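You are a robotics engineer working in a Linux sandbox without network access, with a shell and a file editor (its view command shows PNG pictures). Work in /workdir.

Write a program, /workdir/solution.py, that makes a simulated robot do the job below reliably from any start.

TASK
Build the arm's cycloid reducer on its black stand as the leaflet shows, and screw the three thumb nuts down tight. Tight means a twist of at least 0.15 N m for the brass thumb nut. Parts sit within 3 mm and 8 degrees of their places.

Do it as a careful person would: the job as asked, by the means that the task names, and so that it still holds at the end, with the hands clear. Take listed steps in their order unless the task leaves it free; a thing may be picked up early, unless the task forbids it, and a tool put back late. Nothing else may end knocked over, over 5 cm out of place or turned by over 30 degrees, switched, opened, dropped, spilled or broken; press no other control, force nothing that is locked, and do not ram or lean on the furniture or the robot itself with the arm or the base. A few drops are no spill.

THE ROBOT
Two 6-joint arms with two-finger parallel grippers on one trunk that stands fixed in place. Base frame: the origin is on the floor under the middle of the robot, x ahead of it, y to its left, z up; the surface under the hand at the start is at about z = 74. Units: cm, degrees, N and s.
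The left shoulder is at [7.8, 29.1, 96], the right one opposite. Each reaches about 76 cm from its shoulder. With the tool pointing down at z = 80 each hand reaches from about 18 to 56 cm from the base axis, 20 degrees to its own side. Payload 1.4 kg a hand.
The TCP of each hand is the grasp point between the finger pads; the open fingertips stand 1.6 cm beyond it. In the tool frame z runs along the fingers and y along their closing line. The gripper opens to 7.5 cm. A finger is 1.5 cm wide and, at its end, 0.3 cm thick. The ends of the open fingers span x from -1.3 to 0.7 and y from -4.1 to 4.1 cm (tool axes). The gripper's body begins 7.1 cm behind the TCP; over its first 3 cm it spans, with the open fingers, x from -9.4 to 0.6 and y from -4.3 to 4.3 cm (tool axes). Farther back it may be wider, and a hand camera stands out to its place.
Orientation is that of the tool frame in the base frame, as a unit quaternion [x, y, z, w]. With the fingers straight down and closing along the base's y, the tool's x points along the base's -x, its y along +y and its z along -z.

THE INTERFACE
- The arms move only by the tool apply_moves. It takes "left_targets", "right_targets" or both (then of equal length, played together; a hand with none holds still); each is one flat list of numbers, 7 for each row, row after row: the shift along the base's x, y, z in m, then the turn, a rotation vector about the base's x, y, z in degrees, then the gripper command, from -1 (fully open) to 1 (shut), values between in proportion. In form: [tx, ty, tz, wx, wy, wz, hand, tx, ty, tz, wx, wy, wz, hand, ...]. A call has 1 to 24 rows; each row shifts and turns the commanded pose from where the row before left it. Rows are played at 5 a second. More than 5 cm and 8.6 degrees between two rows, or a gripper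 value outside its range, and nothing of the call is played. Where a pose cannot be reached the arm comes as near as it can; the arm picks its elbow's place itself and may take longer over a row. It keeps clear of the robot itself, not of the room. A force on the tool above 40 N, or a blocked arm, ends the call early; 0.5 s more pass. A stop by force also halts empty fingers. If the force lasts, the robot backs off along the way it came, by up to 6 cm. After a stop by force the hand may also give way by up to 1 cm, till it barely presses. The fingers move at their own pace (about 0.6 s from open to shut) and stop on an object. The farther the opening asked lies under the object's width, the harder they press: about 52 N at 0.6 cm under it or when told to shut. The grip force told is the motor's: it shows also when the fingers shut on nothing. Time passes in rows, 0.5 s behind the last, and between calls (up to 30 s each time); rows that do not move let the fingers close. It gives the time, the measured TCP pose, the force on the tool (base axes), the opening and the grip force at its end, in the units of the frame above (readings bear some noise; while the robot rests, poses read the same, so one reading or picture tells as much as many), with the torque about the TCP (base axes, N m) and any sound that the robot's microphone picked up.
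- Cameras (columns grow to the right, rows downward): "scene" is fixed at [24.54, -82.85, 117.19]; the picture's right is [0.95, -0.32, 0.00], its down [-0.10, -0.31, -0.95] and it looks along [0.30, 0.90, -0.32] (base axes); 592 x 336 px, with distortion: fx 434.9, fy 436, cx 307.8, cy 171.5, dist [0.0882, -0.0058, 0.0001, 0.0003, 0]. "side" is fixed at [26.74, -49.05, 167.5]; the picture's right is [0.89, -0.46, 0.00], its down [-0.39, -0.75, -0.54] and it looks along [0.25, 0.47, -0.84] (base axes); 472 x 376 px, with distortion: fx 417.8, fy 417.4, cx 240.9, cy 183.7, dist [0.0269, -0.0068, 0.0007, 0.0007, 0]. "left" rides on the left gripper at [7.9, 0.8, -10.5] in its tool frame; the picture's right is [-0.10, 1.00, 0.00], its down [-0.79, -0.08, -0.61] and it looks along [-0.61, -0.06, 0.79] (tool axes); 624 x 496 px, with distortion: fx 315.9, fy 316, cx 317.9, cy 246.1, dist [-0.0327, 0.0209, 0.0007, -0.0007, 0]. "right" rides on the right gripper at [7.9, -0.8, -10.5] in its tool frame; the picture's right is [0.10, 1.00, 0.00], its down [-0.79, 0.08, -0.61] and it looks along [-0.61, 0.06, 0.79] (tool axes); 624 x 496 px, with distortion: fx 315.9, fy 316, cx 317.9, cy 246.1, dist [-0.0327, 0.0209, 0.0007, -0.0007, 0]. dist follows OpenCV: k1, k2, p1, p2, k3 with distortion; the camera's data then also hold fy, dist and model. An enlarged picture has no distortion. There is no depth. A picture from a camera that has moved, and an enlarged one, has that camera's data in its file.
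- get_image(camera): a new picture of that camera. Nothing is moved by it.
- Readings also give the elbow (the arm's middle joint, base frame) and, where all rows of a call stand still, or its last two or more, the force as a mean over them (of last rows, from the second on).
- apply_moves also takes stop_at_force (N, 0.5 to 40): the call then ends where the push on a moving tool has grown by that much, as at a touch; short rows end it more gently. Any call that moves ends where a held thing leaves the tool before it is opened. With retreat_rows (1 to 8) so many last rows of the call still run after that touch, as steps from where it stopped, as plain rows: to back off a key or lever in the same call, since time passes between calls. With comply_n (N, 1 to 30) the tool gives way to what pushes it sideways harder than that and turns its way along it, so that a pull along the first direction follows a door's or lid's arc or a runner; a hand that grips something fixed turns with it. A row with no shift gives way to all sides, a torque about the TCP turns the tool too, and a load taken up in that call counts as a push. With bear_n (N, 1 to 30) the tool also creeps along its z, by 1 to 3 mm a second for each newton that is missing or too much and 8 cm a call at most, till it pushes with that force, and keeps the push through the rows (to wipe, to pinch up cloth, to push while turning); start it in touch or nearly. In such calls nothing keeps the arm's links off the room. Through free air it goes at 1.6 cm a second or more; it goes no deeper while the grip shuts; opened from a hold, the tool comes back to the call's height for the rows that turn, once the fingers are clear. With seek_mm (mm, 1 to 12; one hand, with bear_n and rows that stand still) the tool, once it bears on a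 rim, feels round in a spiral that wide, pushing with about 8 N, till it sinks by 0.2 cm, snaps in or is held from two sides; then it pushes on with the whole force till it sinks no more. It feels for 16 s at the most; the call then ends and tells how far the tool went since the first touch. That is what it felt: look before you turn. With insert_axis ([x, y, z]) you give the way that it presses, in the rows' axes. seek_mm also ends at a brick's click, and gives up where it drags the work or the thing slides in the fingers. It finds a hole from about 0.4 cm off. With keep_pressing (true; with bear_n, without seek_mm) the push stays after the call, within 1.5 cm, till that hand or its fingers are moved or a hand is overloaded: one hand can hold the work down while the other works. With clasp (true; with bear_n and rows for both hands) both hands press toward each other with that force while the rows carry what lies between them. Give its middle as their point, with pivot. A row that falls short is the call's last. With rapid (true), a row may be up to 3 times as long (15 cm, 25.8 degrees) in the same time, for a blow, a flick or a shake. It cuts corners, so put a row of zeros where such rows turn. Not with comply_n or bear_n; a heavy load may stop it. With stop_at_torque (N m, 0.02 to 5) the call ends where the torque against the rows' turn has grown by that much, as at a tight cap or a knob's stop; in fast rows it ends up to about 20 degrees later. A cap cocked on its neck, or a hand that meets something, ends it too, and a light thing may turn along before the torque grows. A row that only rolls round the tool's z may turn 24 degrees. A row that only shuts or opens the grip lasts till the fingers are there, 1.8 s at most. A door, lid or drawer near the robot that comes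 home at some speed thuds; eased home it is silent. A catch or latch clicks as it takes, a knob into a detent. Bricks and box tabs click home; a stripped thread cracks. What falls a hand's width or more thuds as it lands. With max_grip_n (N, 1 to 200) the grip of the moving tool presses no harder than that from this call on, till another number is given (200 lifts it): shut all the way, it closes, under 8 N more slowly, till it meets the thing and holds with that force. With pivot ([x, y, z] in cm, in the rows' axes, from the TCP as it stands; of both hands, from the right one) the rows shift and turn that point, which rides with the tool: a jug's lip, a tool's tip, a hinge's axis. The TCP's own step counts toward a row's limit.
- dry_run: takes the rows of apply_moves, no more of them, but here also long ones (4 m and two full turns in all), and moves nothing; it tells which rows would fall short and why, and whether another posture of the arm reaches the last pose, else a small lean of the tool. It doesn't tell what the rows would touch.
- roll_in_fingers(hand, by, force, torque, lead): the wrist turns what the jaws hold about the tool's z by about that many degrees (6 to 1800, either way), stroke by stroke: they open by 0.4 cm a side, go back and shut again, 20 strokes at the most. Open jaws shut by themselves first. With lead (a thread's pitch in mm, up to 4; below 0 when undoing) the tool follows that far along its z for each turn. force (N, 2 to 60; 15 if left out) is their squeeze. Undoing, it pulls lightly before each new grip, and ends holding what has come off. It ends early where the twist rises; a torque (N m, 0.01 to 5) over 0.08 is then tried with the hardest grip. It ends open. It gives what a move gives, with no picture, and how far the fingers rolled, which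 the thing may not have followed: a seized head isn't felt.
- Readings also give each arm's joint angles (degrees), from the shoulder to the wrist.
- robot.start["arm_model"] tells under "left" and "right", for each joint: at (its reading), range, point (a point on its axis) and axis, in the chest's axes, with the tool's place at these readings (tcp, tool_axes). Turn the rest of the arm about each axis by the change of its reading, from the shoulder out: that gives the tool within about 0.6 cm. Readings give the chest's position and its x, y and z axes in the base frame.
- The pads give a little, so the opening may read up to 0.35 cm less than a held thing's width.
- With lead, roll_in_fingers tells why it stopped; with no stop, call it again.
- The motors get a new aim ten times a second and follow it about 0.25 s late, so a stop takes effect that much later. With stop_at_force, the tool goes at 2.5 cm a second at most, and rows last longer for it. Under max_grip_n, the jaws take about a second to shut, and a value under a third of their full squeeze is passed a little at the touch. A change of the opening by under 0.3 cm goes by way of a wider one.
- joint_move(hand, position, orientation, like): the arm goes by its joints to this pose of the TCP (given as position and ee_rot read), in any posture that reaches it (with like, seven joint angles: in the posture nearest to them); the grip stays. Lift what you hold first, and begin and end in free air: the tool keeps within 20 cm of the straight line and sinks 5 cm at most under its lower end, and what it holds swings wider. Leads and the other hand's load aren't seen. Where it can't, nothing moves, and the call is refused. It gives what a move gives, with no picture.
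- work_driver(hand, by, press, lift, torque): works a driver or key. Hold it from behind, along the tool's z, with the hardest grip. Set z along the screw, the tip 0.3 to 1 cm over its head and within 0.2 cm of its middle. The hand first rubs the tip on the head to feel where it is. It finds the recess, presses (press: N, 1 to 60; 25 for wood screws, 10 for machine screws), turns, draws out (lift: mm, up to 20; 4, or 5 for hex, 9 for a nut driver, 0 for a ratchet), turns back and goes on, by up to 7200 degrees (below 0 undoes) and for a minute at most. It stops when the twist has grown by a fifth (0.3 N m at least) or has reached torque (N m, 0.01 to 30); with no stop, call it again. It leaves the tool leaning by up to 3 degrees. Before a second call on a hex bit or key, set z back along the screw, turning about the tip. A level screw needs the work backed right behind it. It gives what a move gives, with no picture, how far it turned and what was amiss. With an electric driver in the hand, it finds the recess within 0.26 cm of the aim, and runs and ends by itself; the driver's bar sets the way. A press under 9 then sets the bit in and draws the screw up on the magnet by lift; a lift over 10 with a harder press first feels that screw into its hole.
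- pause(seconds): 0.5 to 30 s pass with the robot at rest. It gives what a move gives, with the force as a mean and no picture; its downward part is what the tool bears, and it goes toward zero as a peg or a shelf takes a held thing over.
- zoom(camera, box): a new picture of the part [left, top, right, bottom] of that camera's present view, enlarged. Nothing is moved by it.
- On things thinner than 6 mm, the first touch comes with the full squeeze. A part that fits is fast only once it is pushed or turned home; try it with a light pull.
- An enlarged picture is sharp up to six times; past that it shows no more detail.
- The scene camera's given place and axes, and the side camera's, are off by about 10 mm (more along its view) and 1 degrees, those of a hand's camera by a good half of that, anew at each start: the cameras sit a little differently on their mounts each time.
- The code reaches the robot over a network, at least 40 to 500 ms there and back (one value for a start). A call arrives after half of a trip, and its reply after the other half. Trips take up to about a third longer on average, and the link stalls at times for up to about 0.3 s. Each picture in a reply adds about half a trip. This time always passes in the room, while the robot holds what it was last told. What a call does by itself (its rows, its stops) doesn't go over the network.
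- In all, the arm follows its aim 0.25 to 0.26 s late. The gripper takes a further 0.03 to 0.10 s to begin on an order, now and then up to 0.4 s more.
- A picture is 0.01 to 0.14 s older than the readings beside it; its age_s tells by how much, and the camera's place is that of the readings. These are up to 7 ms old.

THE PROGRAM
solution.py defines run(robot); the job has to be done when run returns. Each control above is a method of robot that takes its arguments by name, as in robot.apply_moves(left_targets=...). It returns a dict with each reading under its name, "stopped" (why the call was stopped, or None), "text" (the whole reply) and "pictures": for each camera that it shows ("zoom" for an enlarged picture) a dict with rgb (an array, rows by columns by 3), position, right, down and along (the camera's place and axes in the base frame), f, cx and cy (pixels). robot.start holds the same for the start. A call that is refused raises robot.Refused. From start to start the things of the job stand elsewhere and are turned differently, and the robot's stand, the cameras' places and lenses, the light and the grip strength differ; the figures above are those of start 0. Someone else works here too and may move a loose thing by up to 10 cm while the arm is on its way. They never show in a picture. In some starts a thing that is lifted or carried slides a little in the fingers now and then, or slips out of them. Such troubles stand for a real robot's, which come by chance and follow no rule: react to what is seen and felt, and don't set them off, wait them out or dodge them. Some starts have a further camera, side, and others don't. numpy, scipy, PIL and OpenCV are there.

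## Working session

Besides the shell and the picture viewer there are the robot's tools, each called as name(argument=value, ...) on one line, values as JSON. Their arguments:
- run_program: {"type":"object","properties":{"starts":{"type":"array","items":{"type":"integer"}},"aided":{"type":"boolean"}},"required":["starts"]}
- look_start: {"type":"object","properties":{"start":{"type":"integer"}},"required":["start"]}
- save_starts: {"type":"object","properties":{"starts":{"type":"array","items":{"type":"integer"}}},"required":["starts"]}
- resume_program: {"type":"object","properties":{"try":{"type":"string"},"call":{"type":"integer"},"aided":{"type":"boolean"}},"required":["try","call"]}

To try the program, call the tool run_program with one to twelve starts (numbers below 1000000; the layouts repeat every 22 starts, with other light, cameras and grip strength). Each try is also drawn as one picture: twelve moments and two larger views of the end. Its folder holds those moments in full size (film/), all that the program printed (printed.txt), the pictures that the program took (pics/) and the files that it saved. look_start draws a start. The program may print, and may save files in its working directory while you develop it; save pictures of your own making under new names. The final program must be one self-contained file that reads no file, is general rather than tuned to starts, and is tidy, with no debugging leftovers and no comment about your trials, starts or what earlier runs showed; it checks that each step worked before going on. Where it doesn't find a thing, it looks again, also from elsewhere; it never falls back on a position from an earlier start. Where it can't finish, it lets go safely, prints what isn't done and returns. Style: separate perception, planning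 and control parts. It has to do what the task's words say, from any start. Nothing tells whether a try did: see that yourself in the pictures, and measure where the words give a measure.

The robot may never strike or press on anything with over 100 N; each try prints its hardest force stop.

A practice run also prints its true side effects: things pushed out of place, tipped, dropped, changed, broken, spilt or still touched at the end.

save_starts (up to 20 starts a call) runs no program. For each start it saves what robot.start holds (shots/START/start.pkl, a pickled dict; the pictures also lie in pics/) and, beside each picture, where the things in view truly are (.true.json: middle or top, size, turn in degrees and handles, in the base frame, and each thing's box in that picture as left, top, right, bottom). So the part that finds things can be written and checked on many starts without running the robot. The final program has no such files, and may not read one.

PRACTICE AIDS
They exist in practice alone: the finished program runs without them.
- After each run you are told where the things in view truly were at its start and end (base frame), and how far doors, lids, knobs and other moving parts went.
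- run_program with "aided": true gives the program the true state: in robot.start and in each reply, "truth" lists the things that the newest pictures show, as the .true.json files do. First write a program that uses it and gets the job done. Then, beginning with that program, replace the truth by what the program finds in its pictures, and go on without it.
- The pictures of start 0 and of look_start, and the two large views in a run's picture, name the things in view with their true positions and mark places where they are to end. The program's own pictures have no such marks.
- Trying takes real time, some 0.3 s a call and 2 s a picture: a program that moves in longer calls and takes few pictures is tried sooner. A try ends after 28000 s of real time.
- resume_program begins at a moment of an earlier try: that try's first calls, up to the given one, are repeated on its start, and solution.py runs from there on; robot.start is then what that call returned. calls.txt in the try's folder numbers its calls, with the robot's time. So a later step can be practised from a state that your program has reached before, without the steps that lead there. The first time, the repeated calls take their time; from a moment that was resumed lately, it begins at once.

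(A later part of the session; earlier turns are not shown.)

View /workdir/v/z0.png

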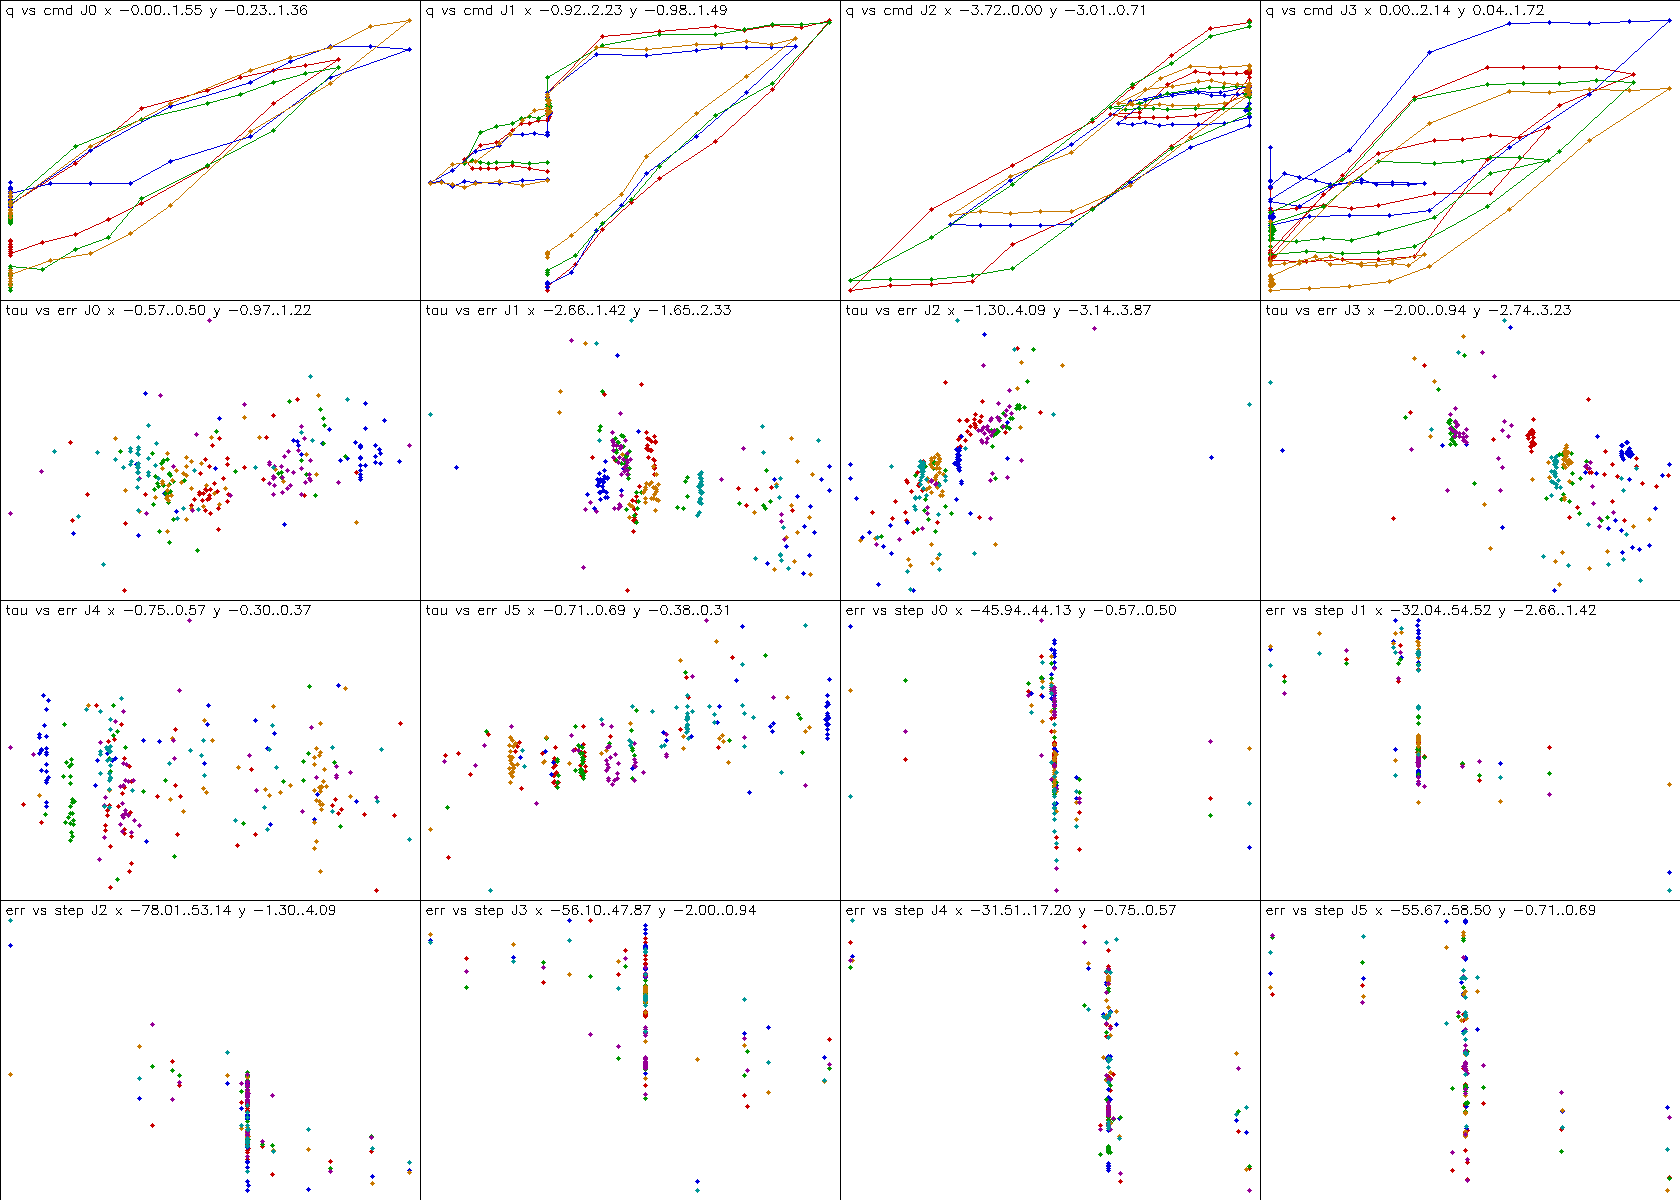

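```bash
cd /workdir; ls; ls runs; wc -l src/*.py *.py; cat build.sh; cat src/00_head.py src/10_geom.py
```

```text
__pycache__
build.sh
devlib.py
lib.py
pics
runs
shots
solution.py
src
stand_fits.pkl
start0
t1.py
t2.py
t3.py
t4.py
t5.py
t6.py
tune.py
util.py
v
003_start0
004_start0
005_start0
005_start22
006_start0
006_start110
006_start22
006_start44
006_start66
006_start88
007_start0
   15 src/00_head.py
  147 src/10_geom.py
   98 src/20_body.py
  168 src/30_vision.py
   35 devlib.py
  428 lib.py
   29 solution.py
   22 t1.py
   19 t2.py
   40 t3.py
   33 t4.py
   29 t5.py
    7 t6.py
   70 tune.py
   52 util.py
 1192 total
#!/bin/bash
# lib.py = all sources; "final" also writes solution.py
cd /workdir; cat src/*.py > lib.py
if [ "$1" = final ]; then cp lib.py solution.py; fi
"""Assembles the cycloid reducer on its stand and tightens the three thumb nuts.

The file has five parts: geometry, models of the things, perception, planning and control;
the job itself comes last. Lengths are in cm, angles in radians, poses are 4 x 4 matrices.
"""
import itertools

import cv2
import numpy as np
from scipy.optimize import least_squares
from scipy.spatial import ConvexHull
from scipy.spatial.transform import Rotation

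cv2.setNumThreads(1)

# ======================================================================================
# Geometry
# ======================================================================================

DEG = np.pi / 180
EX, EY, EZ = np.eye(3)
HANDS = ("left", "right")


def turn(vector):
    """Rotation matrix of a rotation vector."""
    return cv2.Rodrigues(np.asarray(vector, float))[0]


def turn_vector(matrix):
    return Rotation.from_matrix(matrix[:3, :3]).as_rotvec()


def pose(rotation=None, place=(0, 0, 0)):
    result = np.eye(4)
    if rotation is not None:
        result[:3, :3] = rotation
    result[:3, 3] = place
    return result


def upright(place, yaw=0.0):
    return pose(turn(EZ * yaw), place)


def inverse(frame):
    return pose(frame[:3, :3].T, -frame[:3, :3].T @ frame[:3, 3])


def carry(frame, points):
    """Points given in a frame, expressed in that frame's parent."""
    return np.asarray(points, float) @ frame[:3, :3].T + frame[:3, 3]


def shifted(frame, shift):
    return pose(frame[:3, :3], frame[:3, 3] + shift)


def nudged(frame, step):
    """The frame after a shift (step[:3]) and a turn (step[3:]) in its own axes."""
    return frame @ pose(turn(step[3:]), step[:3])


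def difference(frame, other):
    """The step that nudges the frame onto the other."""
    relative = inverse(frame) @ other
    return np.r_[relative[:3, 3], turn_vector(relative)]


def between(first, last, share):
    return nudged(first, difference(first, last) * share)


def length(vectors):
    return np.linalg.norm(vectors, axis=-1)


def unit(vectors):
    return vectors / np.maximum(length(vectors), 1e-9)[..., None]


def heading(vector):
    return np.arctan2(vector[1], vector[0])


def toward(angle):
    return np.stack([np.cos(angle), np.sin(angle), np.zeros_like(angle)], -1)


def wrap(angle, period=2 * np.pi):
    return (angle + period / 2) % period - period / 2


def lean(frame):
    """Angle between the frame's z axis and its parent's."""
    return np.arccos(np.clip(frame[2, 2], -1, 1))


def hand_axes(yaw, tilt, roll=0.0):
    """Tool orientation with the fingers tilted from straight down toward the heading yaw."""
    return turn(EZ * yaw) @ turn(-EY * tilt) @ np.diag([-1.0, 1.0, -1.0]) @ turn(EZ * roll)


class Kinematics:
    """One arm. Its joints are: base turn, shoulder, elbow, wrist pitch, wrist yaw and roll."""

    AXES = np.array([EZ, EY, EY, EY, EZ, EX])
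    LINKS = np.array([[2, 0, 0], [0, 0, 26.4], [24.5, 0, 6], [7.4, 0, 0], [0, 0, 0], [16.63, 0, -4.4]])
    TOOL = np.array([[0.0, 0, 1], [0, 1, 0], [-1, 0, 0]])

    def __init__(self, hand):
        self.side = 1 if hand == "left" else -1
        self.base = np.array([6.0, 30.0 * self.side, 96.0])
        self.limits = DEG * np.array([[-145, 145], [-88, 118], [-76, 85], [-88, 88], [-88, 88], [-118, 118]])
        along = unit(np.array([-0.609, -0.06 * self.side, 0.791]))
        right = unit(np.cross(along, EZ))
        self.mount = pose(np.c_[right, np.cross(along, right), along], [7.94, 0.78 * self.side, -10.46])

    def from_reading(self, angles):
        turn_, shoulder, _, elbow, pitch, yaw, roll = angles
        return DEG * np.array([-self.side * turn_, shoulder, elbow - 90, pitch,
                               self.side * (yaw - 90), -self.side * roll])

    def chain(self, joints):
        """Each joint's place and axis, and the tool's pose."""
        rotation, place = np.eye(3), self.base
        places, axes = np.empty((6, 3)), np.empty((6, 3))
        for index in range(6):
            places[index], axes[index] = place, rotation @ self.AXES[index]
            rotation = rotation @ turn(self.AXES[index] * joints[index])
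            place = place + rotation @ self.LINKS[index]
        return places, axes, pose(rotation @ self.TOOL, place)

    def forward(self, joints):
        return self.chain(joints)[2]

    def solve(self, tool):
        """Joint angles for tool poses (one or an array of them); NaN where out of reach."""
        axes = tool[..., :3, :3] @ self.TOOL.T
        wrist = tool[..., :3, 3] - axes @ self.LINKS[5] - self.base
        base = np.arctan2(wrist[..., 1], wrist[..., 0])
        cos, sin = np.cos(base)[..., None], np.sin(base)[..., None]
        ahead = cos * axes[..., 0, :] + sin * axes[..., 1, :]
        across = cos * axes[..., 1, :] - sin * axes[..., 0, :]
        pitch = np.arctan2(-axes[..., 2, 0], ahead[..., 0])
        yaw = np.arcsin(np.clip(across[..., 0], -1, 1))
        roll = np.arctan2(-across[..., 2], across[..., 1])
        out = length(wrist[..., :2]) - self.LINKS[0, 0] - self.LINKS[3, 0] * np.cos(pitch)
        up = wrist[..., 2] + self.LINKS[3, 0] * np.sin(pitch)
        upper, lower, span = length(self.LINKS[1]), length(self.LINKS[2]), np.hypot(out, up)
        with np.errstate(invalid="ignore"):
            bend = np.arccos((span ** 2 - upper ** 2 - lower ** 2) / (2 * upper * lower))
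        shoulder = np.arctan2(out, up) - np.arctan2(lower * np.sin(bend), upper + lower * np.cos(bend))
        elbow = bend - np.arctan2(self.LINKS[2, 0], self.LINKS[2, 2])
        return np.stack([base, shoulder, elbow, pitch - shoulder - elbow, yaw, roll], -1)

    def room(self, joints):
        """The smallest angle that any joint has left to its limit; negative if there is none."""
        left = np.minimum(joints - self.limits[:, 0], self.limits[:, 1] - joints)
        return np.nan_to_num(left, nan=-1.0).min(-1)
```

```bash
cd /workdir; cat src/20_body.py src/30_vision.py
```

```text
# ======================================================================================
# Models of the things
# ======================================================================================

class Shape:
    """What a thing looks like (edges) and what room it takes (upright tubes, convex blocks)."""

    def __init__(self, step):
        self.step = step
        self.points, self.tangents, self.bright = np.zeros((3, 0, 3))
        self.walls = np.zeros((0, 4))
        self.tubes = np.zeros((0, 6))
        self.blocks = []

    def curve(self, points, tangents, bright=0.0):
        """Edge samples; bright points to the brighter side where that is known."""
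        self.points = np.vstack([self.points, points])
        self.tangents = np.vstack([self.tangents, np.broadcast_to(tangents, points.shape)])
        self.bright = np.vstack([self.bright, np.broadcast_to(bright, points.shape)])
        return self

    def ring(self, radius, height, at=(0, 0), outside=0, count=None):
        """A level circular edge; outside is 1 if it is brighter outside, -1 if inside."""
        count = count or max(12, int(2 * np.pi * radius / self.step))
        outward = toward((np.arange(count) + 0.5) * 2 * np.pi / count)
        return self.curve([at[0], at[1], height] + radius * outward, np.cross(EZ, outward), outside * outward)

    def line(self, start, end, bright=0.0, count=None):
        start, end = np.asarray(start, float), np.asarray(end, float)
        count = count or max(2, int(length(end - start) / self.step))
        shares = (np.arange(count)[:, None] + 0.5) / count
        return self.curve(start + shares * (end - start), unit(end - start), bright)

    def tube(self, inner, outer, low, high, at=(0, 0)):
        self.tubes = np.vstack([self.tubes, [at[0], at[1], inner, outer, low, high]])
        return self

    def wall(self, radius, low, high, at=(0, 0), count=None):
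        """The two straight outlines of an upright cylinder."""
        count = count or max(2, int((high - low) / self.step))
        heights = low + (np.arange(count) + 0.5) / count * (high - low)
        self.walls = np.vstack([self.walls] + [[at[0], at[1], z, side * radius] for z in heights for side in (1, -1)])
        return self

    def block(self, corners):
        self.blocks.append(np.unique(ConvexHull(corners).equations.round(6), axis=0))
        return self

    def edges(self, eye):
        """Points, tangents and bright sides of all edges for an eye given in the thing's frame."""
        if not len(self.walls):
            return self.points, self.tangents, self.bright
        centres, radii = self.walls[:, :3], self.walls[:, 3]
        sight = eye[:2] - centres[:, :2]
        spread = np.sign(radii) * np.arccos(np.minimum(np.abs(radii) / length(sight), 1))
        outline = centres + np.abs(radii)[:, None] * toward(heading(sight.T) + spread)
        return (np.vstack([self.points, outline]), np.vstack([self.tangents, np.tile(EZ, (len(radii), 1))]),
                np.vstack([self.bright, np.zeros_like(outline)]))

    def hides(self, points, eye, margin):
        """Which of the points this thing, grown by the margin, hides from the eye."""
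        rays = eye - points
        rays[np.abs(rays) < 1e-9] = 1e-9
        hidden = np.zeros(len(points), bool)
        if len(self.tubes):
            x, y, inner, outer, low, high = self.tubes.T[:, :, None]
            ends = np.stack([low - margin - points[:, 2], high + margin - points[:, 2]]) / rays[:, 2]
            enter, leave = np.maximum(ends.min(0), 0), np.minimum(ends.max(0), 1)
            dx, dy = points[:, 0] - x, points[:, 1] - y
            nearest = np.clip(-(dx * rays[:, 0] + dy * rays[:, 1]) / (rays[:, :2] ** 2).sum(1), enter, leave)
            radii = [np.hypot(dx + at * rays[:, 0], dy + at * rays[:, 1]) for at in (nearest, enter, leave)]
            hidden = ((enter < leave) & (radii[0] < outer + margin)
                      & (np.maximum(radii[1], radii[2]) > inner - margin)).any(0)
        for planes in self.blocks:
            rate = rays @ planes[:, :3].T + 1e-12
            crossing = -(points @ planes[:, :3].T + planes[:, 3] - margin) / rate
            enter = np.where(rate < 0, crossing, 0).max(1).clip(0)
            hidden |= enter < np.where(rate > 0, crossing, 1).min(1)
        return hidden

    def distance(self, points):
        """How far each point is from the thing; negative inside."""
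        result = np.full(len(points), np.inf)
        if len(self.tubes):
            x, y, inner, outer, low, high = self.tubes.T[:, :, None]
            radius = np.hypot(points[:, 0] - x, points[:, 1] - y)
            beside = np.maximum(radius - outer, np.where(inner > 0, inner - radius, -np.inf))
            over = np.maximum(points[:, 2] - high, low - points[:, 2])
            result = (np.hypot(beside.clip(0), over.clip(0)) + np.minimum(np.maximum(beside, over), 0)).min(0)
        for planes in self.blocks:
            result = np.minimum(result, (points @ planes[:, :3].T + planes[:, 3]).max(1))
        return result


def box_corners(low, high):
    return np.array(list(itertools.product(*zip(low, high))), float)


# ======================================================================================
# Perception
# ======================================================================================

class View:
    """An undistorted picture with its camera's lens and pose."""

    def __init__(self, picture, camera):
        self.rgb = np.ascontiguousarray(picture["rgb"], np.uint8)
        self.focus = float(picture["f"])
        self.centre = np.array([picture["cx"], picture["cy"]], float)
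        self.size = np.array(self.rgb.shape[1::-1])
        self.camera = camera
        self.smooth = cv2.GaussianBlur(self.rgb.astype(np.float32), (0, 0), 0.6)
        self._grain = {}

    @property
    def eye(self):
        return self.camera[:3, 3]

    def pixels(self, local):
        """Pixels of points given in the camera's frame."""
        return local[..., :2] / np.maximum(local[..., 2:], 1e-3) * self.focus + self.centre

    def project(self, points):
        return self.pixels(carry(inverse(self.camera), points))

    def shows(self, pixels, border=3):
        return ((pixels >= border) & (pixels < self.size - 1 - border)).all(-1)

    def rays(self, pixels):
        flat = (np.asarray(pixels, float) - self.centre) / self.focus
        return np.concatenate([flat, np.ones_like(flat[..., :1])], -1) @ self.camera[:3, :3].T

    def on_level(self, pixels, height):
        rays = self.rays(pixels)
        return self.eye + rays * (height - self.eye[2]) / np.minimum(rays[..., 2:], -1e-3)

    def colours(self, pixels):
        grid = np.asarray(pixels, np.float32)
        rows = grid.reshape(len(grid), -1, 2)
        found = cv2.remap(self.smooth, rows, None, cv2.INTER_LINEAR, borderMode=cv2.BORDER_REPLICATE)
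        return found.reshape(grid.shape[:-1] + (3,))

    def grain(self, shrink):
        """Edge directions as double-angle vectors of length up to one, in a shrunk picture."""
        if shrink not in self._grain:
            width, height = self.size // shrink
            small = cv2.resize(self.smooth[:height * shrink, :width * shrink], (width, height),
                               interpolation=cv2.INTER_AREA)
            gx, gy = cv2.Scharr(small, -1, 1, 0) / 32, cv2.Scharr(small, -1, 0, 1) / 32
            xx, yy, xy = (cv2.transform(a * b, np.ones((1, 3))) for a, b in ((gx, gx), (gy, gy), (gx, gy)))
            total = xx + yy + 7.0 ** 2
            self._grain[shrink] = cv2.GaussianBlur(np.dstack([(xx - yy) / total, 2 * xy / total]), (0, 0), 0.6)
        return self._grain[shrink]


class Outline:
    """The edges of a shape at a pose that a view should show, given what stands in the way."""

    def __init__(self, view, shape, frame, others=(), border=3):
        points, tangents, bright = shape.edges(carry(inverse(frame), view.eye))
        self.relative = inverse(view.camera) @ frame
        pixels = view.pixels(carry(self.relative, points))
        index = np.nonzero(view.shows(pixels, border))[0]
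        index = index[~shape.hides(points[index], carry(inverse(frame), view.eye), -0.012)]
        for other, where in others:
            back = inverse(where)
            index = index[~other.hides(carry(back @ frame, points[index]), carry(back, view.eye), 0.04)]
        self.index, self.points, self.pixels = index, points[index], pixels[index]
        along = unit(view.pixels(carry(self.relative, self.points + 0.01 * tangents[index])) - self.pixels)
        self.normals = along[:, ::-1] * [1, -1]
        brighter = view.pixels(carry(self.relative, self.points + 0.01 * bright[index])) - self.pixels
        self.signs = np.sign((brighter * self.normals).sum(1).round(6))

    def crossings(self, view, reach, keep=5):
        """Offsets along each normal at which the picture has an edge, and a weight for each."""
        offsets = np.arange(-reach - 1.5, reach + 1.75, 0.5)
        grid = self.pixels[:, None] + offsets[:, None] * self.normals[:, None]
        along = (self.normals[:, ::-1] * [1, -1])[:, None]
        profile = sum(view.colours(grid + side * along) for side in (-1, 0, 1)) / 3
        slope = profile[:, 2:] - profile[:, :-2]
        slope = (slope[:, :-2] + 2 * slope[:, 1:-1] + slope[:, 2:]) / 4
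        strength = length(slope) * (slope.sum(2) * self.signs[:, None] >= 0)
        before, here, after = strength[:, :-2], strength[:, 1:-1], strength[:, 2:]
        peaks = np.where((here > before) & (here >= after) & (here > 2.5), here, 0)
        places = offsets[3:-3] + 0.25 * (after - before) / np.maximum(2 * here - before - after, 1e-6)
        best = np.argsort(-peaks, 1)[:, :keep]
        peaks, places = np.take_along_axis(peaks, best, 1), np.take_along_axis(places, best, 1)
        return np.where(peaks > 0, places, 0), peaks ** 2 / (peaks ** 2 + 9.0 ** 2)


class Fit:
    """A thing's pose as found in a picture. support is the share of its edges that were seen."""

    def __init__(self, frame, support=0.0, count=0, spread=None):
        self.frame, self.support, self.count = frame, support, count
        self.spread = np.eye(6) if spread is None else spread


def leeway(shift, tilt, yaw):
    """Covariance of a pose in its own axes, from standard deviations."""
    deviations = np.r_[np.broadcast_to(shift, 3), np.broadcast_to(tilt, 2), yaw]
    return np.diag(np.maximum(deviations, 1e-5) ** 2)


def search(view, shape, frames, radius, others=(), shrink=2, keep=1):
    """Slides the outline of each pose over the picture; gives the best (score, pose) pairs."""
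    reach = int(radius / shrink) + 1
    grain = cv2.copyMakeBorder(view.grain(shrink), *[reach + 1] * 4, cv2.BORDER_CONSTANT, value=0)
    found = []
    for frame in frames:
        outline = Outline(view, shape, frame, others)
        if len(outline.points) < 12:
            continue
        cells = np.round((outline.pixels + 0.5) / shrink - 0.5).astype(int)
        low, high = cells.min(0), cells.max(0) + 1
        template = np.zeros((high[1] - low[1], high[0] - low[0], 2), np.float32)
        x, y = outline.normals.T
        np.add.at(template, (cells[:, 1] - low[1], cells[:, 0] - low[0]), np.c_[x * x - y * y, 2 * x * y])
        window = grain[low[1] + 1:high[1] + 2 * reach + 1, low[0] + 1:high[0] + 2 * reach + 1]
        _, score, _, at = cv2.minMaxLoc(cv2.matchTemplate(window, template, cv2.TM_CCORR))
        depth = carry(outline.relative, outline.points.mean(0))[2]
        shift = view.camera[:3, :2] @ (np.array(at) - reach) * shrink * depth / view.focus
        found.append((score / len(cells), shifted(frame, shift)))
    return sorted(found, key=lambda pair: -pair[0])[:keep]


def refine(view, shape, frame, spread, others=(), expected=None, reaches=(6, 3)):
    """Fits a pose to the picture's edges. spread is its covariance about the expected pose."""
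    expected = frame if expected is None else expected
    prior = np.linalg.inv(spread)
    for reach in reaches:
        outline = Outline(view, shape, frame, others)
        if len(outline.points) < 12:
            return Fit(frame)
        offsets, strengths = outline.crossings(view, reach)
        rows = np.arange(len(offsets))
        for width in np.geomspace(reach / 2, max(reach / 6, 0.55), 5):
            relative = inverse(view.camera) @ frame
            local = carry(relative, outline.points)
            misses = offsets - ((view.pixels(local) - outline.pixels) * outline.normals).sum(1)[:, None]
            weights = strengths * np.exp(-0.5 * (misses / width) ** 2)
            chosen = weights.argmax(1)
            weight, miss = weights[rows, chosen], misses[rows, chosen]
            pull = np.c_[outline.normals, -(outline.normals * local[:, :2]).sum(1) / local[:, 2]]
            pull = (pull * view.focus / local[:, 2:]) @ relative[:3, :3]
            jacobian = np.c_[pull, np.cross(outline.points, pull)]
            information = jacobian.T @ (weight[:, None] * jacobian) + prior
            step = np.linalg.solve(information, jacobian.T @ (weight * miss) - prior @ difference(expected, frame))
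            frame = nudged(frame, step)
    support = (strengths * np.exp(-0.5 * (misses / 0.7) ** 2)).max(1).mean()
    return Fit(frame, support, len(rows), np.linalg.inv(information))


def at_depths(view, frame, offsets):
    """Copies of a pose moved along the line of sight."""
    sight = unit(frame[:3, 3] - view.eye)
    return [shifted(frame, sight * offset) for offset in offsets]


def locate(view, shape, frames, radius, spread, others=(), shrink=2, keep=2):
    """The best fit near any of the given poses; radius is how far off they may be, in pixels."""
    fits = [refine(view, shape, frame, spread, others, reaches=(3 * shrink, 3))
            for _, frame in search(view, shape, frames, radius, others, shrink, keep)]
    return max(fits, key=lambda fit: fit.support, default=Fit(frames[0]))
```

```bash
cd /workdir; cat devlib.py util.py tune.py
```

```text
import numpy as np, time, os, pickle
from scipy.spatial.transform import Rotation as Rot
DOWN=np.diag([-1.,1,-1])
def ori(yaw,tilt=0,roll=0):
    return Rot.from_euler('z',yaw,degrees=True).as_matrix()@Rot.from_euler('y',-tilt,degrees=True).as_matrix()@DOWN@Rot.from_euler('z',roll,degrees=True).as_matrix()
class Rec:
    """records every call"""
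    def __init__(s,robot):
        s._r=robot; s.start=robot.start; s.Refused=robot.Refused; s._f=open('log.pkl','wb'); s.n=0
        s._log('start',{},robot.start,0)
    def _log(s,name,kw,r,dt):
        r=dict(r); r['pictures']={c:{k:v for k,v in p.items() if k!='rgb'} for c,p in r.get('pictures',{}).items()}
        pickle.dump((name,kw,r,dt),s._f); s._f.flush()
    def __getattr__(s,name):
        f=getattr(s._r,name)
        def g(**kw):
            t=time.time(); r=f(**kw); s.n+=1; s._log(name,kw,r,time.time()-t); return r
        return g
class Drv:
    def __init__(s,robot):
        s.robot=robot; s.r=robot.start
        s.p={h:np.array(s.r[h+'_position']) for h in ('left','right')}
        s.R={h:Rot.from_quat(s.r[h+'_ee_rot']).as_matrix() for h in ('left','right')}
        s.g={'left':-1,'right':-1}
    def go(s,T,hold=0,n=None,**kw):
        dw={h:(np.array(p)-s.p[h],Rot.from_matrix(R@s.R[h].T).as_rotvec(degrees=True)) for h,(p,R) in T.items()}
        n=n or max(int(max(np.linalg.norm(d)/4,np.linalg.norm(w)/8))+1 for d,w in dw.values())
        a={h+'_targets':[float(x) for x in [*(d/n/100),*(w/n),s.g[h]]*n+[0,0,0,0,0,0,s.g[h]]*hold] for h,(d,w) in dw.items()}
        s.r=s.robot.apply_moves(**a,**kw)
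        for h,(p,R) in T.items(): s.p[h]=np.array(p,float); s.R[h]=R
        return s.r
    def err(s,h):
        return np.round(np.array(s.r[h+'_position'])-s.p[h],2), np.round(Rot.from_matrix(Rot.from_quat(s.r[h+'_ee_rot']).as_matrix()@s.R[h].T).as_rotvec(degrees=True),1)
    def zoom(s,c,cx,cy,k):
        return s.robot.zoom(camera=c,box=[cx-312/k,cy-248/k,cx+312/k,cy+248/k])
import pickle, json, glob, numpy as np, cv2
def load(s): return pickle.load(open(f'shots/{s}/start.pkl','rb'))
def truth(s):
    out={}
    for f in glob.glob(f'shots/{s}/pics/*.true.json'):
        for t in json.load(open(f))['things']:
            out[(t['name'],tuple(t.get('centre',t.get('top',[]))))]=t
    return list(out.values())
def save(name,rgb,scale=1):
    if scale!=1: rgb=cv2.resize(rgb,None,fx=scale,fy=scale,interpolation=cv2.INTER_CUBIC)
    cv2.imwrite('/workdir/v/'+name+'.png',rgb[...,::-1] if rgb.ndim==3 else rgb)
def grid(ims,n):
    h=max(i.shape[0] for i in ims); w=max(i.shape[1] for i in ims)
    r=(len(ims)+n-1)//n
    o=np.zeros((r*h,n*w,3),np.uint8)
    for k,i in enumerate(ims):
        if i.ndim==2: i=np.dstack([i]*3)
        o[k//n*h:k//n*h+i.shape[0],k%n*w:k%n*w+i.shape[1]]=i
    return o
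def proj(p,X):
    X=np.asarray(X,float)-np.asarray(p['position'])
    x=X@np.asarray(p['right']);y=X@np.asarray(p['down']);z=X@np.asarray(p['along'])
    x=x/z;y=y/z
    if p.get('dist') is not None:
        k1,k2,p1,p2,k3=p['dist'];r=x*x+y*y;s=1+k1*r+k2*r*r+k3*r**3
        x,y=x*s+2*p1*x*y+p2*(r+2*x*x),y*s+p1*(r+2*y*y)+2*p2*x*y
    return np.stack([x*p['f']+p['cx'],y*p.get('fy',p['f'])+p['cy']],-1)
def top(p,z,x0,x1,y0,y1,res):
    xs=np.arange(x1,x0,-res);ys=np.arange(y1,y0,-res)
    X=np.stack([*np.meshgrid(xs,ys,indexing='ij'),np.full((len(xs),len(ys)),z)],-1)
    uv=proj(p,X).astype(np.float32)
    return cv2.remap(p['rgb'],uv[...,0],uv[...,1],cv2.INTER_LINEAR)
def loadrun(run,rgb=True):
    import os
    if not os.path.isdir(run): run=sorted(glob.glob(f'/workdir/runs/{run}*'))[0]
    L=[]
    with open(run+'/log.pkl','rb') as f:
        while True:
            try: L.append(pickle.load(f))
            except EOFError: break
    fs=sorted(glob.glob(run+'/pics/*.png'),key=lambda f:int(os.path.basename(f).split('_')[0]))
    n0=len(L[0][2]['pictures']); first=fs[:n0]; fs=fs[n0:]
    for c,p in L[0][2]['pictures'].items(): p['file']=[f for f in first if f.endswith(c+'.png')][0]
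    k=0
    for name,kw,r,dt in L[1:]:
        for c,p in r['pictures'].items():
            p['file']=fs[k] if k<len(fs) else None; k+=1
    if rgb:
        for name,kw,r,dt in L:
            for c,p in r['pictures'].items():
                if p['file']: p['rgb']=cv2.imread(p['file'])[...,::-1].copy()
    return L
import os; os.environ['OPENBLAS_NUM_THREADS']='1'
from util import *
from lib import *
np.set_printoptions(precision=3,suppress=True,linewidth=170)
def campose(p):
    u,_,v=np.linalg.svd(np.c_[p['right'],p['down'],p['along']]); return pose(u@v,p['position'])
def mkview(p): return View(p,campose(p))
def draw(view,items,others=(),crop=None,scale=1):
    im=cv2.resize(view.rgb,None,fx=scale,fy=scale,interpolation=cv2.INTER_CUBIC); P=[]
    for shape,frame in items:
        o=Outline(view,shape,frame,others)
        if not len(o.points): continue
        off,w=o.crossings(view,3); s=(w*np.exp(-.5*(off/.7)**2)).max(1)
        for p,k in zip(o.pixels,s):
            q=np.round((p+.5)*scale-.5).astype(int); im[q[1]:q[1]+2,q[0]:q[0]+2]=(0,255,0) if k>.4 else (255,0,0)
        P.append(o.pixels)
    if crop and P:
        P=np.vstack(P)*scale; c=(P.min(0)+P.max(0))/2; h=max((P.max(0)-P.min(0)).max()*.6,20)
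        im=cv2.warpAffine(im,np.array([[-crop/2/h,0,crop/2+c[0]*crop/2/h],[0,-crop/2/h,crop/2+c[1]*crop/2/h]]),(crop,crop))
    return im
def tune(make,params,sig,data,spread,reaches=(4,3,2,2),groups=None,exp=None):
    """data: list of [view, frame, arg]; make(params,arg)->Shape with a fixed number of samples"""
    params=np.array(params,float); p0=params.copy(); n=len(params); sig=np.maximum(np.broadcast_to(sig,n),1e-6)
    groups=groups or list(range(len(data))); G=max(groups)+1
    exp=exp or [d[1].copy() for d in data]
    for reach in reaches:
        H=np.zeros((n+6*G,)*2); b=np.zeros(n+6*G); H[:n,:n]=np.diag(1/sig**2); b[:n]=-(params-p0)/sig**2
        cache={}; sup=[]; seen=set()
        for d,g,e in zip(data,groups,exp):
            view,frame,arg=d
            if arg not in cache: cache[arg]=[make(params,arg)]+[make(params+1e-4*k,arg) for k in np.eye(n)]
            sh=cache[arg]; o=Outline(view,sh[0],frame); off,w=o.crossings(view,reach+1)
            w=w*np.exp(-.5*(off/(reach/3))**2); c=w.argmax(1); r=np.arange(len(c)); w=w[r,c]; m=off[r,c]; sup.append(w.mean())
            local=carry(o.relative,o.points)
            pull=np.c_[o.normals,-(o.normals*local[:,:2]).sum(1)/local[:,2]]; pull=(pull*view.focus/local[:,2:])@o.relative[:3,:3]
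            eye=carry(inverse(frame),view.eye)
            Jp=np.array([((s.edges(eye)[0][o.index]-o.points)*pull).sum(1)/1e-4 for s in sh[1:]]).T
            J=np.c_[Jp,pull,np.cross(o.points,pull)]; ix=np.r_[:n,n+6*g:n+6*g+6]
            H[np.ix_(ix,ix)]+=J.T@(w[:,None]*J); b[ix]+=J.T@(w*m)
            if g not in seen:
                seen.add(g); pr=np.linalg.inv(spread(d) if callable(spread) else spread); H[np.ix_(ix[n:],ix[n:])]+=pr; b[ix[n:]]-=pr@difference(e,frame)
        x=np.linalg.solve(H,b); params+=x[:n]
        for d,g in zip(data,groups): d[1]=nudged(d[1],x[n+6*g:n+6*g+6])
    print('support',np.mean(sup).round(3),np.min(sup).round(3)); print('params',params); print('sd    ',np.sqrt(np.diag(np.linalg.inv(H))[:n]))
    return params
K={h:Kinematics(h) for h in HANDS}
def tcp(r,h): return pose(Rotation.from_quat(r[h+'_ee_rot']).as_matrix(),r[h+'_position'])
def jac(k,q):
    P,A,T=k.chain(q); return np.r_[np.cross(A,T[:3,3]-P).T,A.T],T
def joints(r,h):
    k=K[h]; q=k.from_reading(r[h+'_joint angles']); J,T=jac(k,q); M=tcp(r,h)
    e=np.r_[M[:3,3]-T[:3,3],turn_vector(M[:3,:3]@T[:3,:3].T)]; w=np.r_[[1/.005]*3,[1/.001]*3]
    return q+np.linalg.lstsq(np.r_[J*w[:,None],np.eye(6)/.0005],np.r_[e*w,np.zeros(6)],rcond=None)[0]
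def track(L,h):
    C=tcp(L[0][2],h); out=[]
    for n,kw,r,dt in L[1:]:
        if h+'_position' not in r: continue
        for row in np.reshape(kw.get(h+'_targets',[]),(-1,7)): C=pose(turn(row[3:6]*DEG)@C[:3,:3],C[:3,3]+row[:3]*100)
        q=joints(r,h); J,_=jac(K[h],q)
        out.append((K[h].solve(C),q,J.T@np.r_[np.array(r.get(h+'_mean force',r[h+'_force']))/100,r[h+'_ft_torque']]))
    return [np.array(a) for a in zip(*out)]
def plot(series,w=420,hh=300,lines=True,title=''):
    im=np.full((hh,w,3),255,np.uint8); X=np.concatenate([s[0] for s in series]);Y=np.concatenate([s[1] for s in series])
    x0,x1,y0,y1=np.nanmin(X),np.nanmax(X),np.nanmin(Y),np.nanmax(Y)
    for (x,y),c in zip(series,[(200,0,0),(0,0,220),(0,150,0),(200,120,0),(150,0,150),(0,150,150)]*5):
        p=np.c_[10+(np.array(x)-x0)/(x1-x0+1e-9)*(w-20),hh-10-(np.array(y)-y0)/(y1-y0+1e-9)*(hh-30)]; p=p[np.isfinite(p).all(1)].astype(np.int32)
        if lines: cv2.polylines(im,[p],False,c,1)
        for a in p: cv2.circle(im,tuple(map(int,a)),2,c,-1)
    cv2.putText(im,f'{title} x {x0:.2f}..{x1:.2f} y {y0:.2f}..{y1:.2f}',(5,14),0,.45,(0,0,0),1); im[0]=im[:,0]=0
    return im
```

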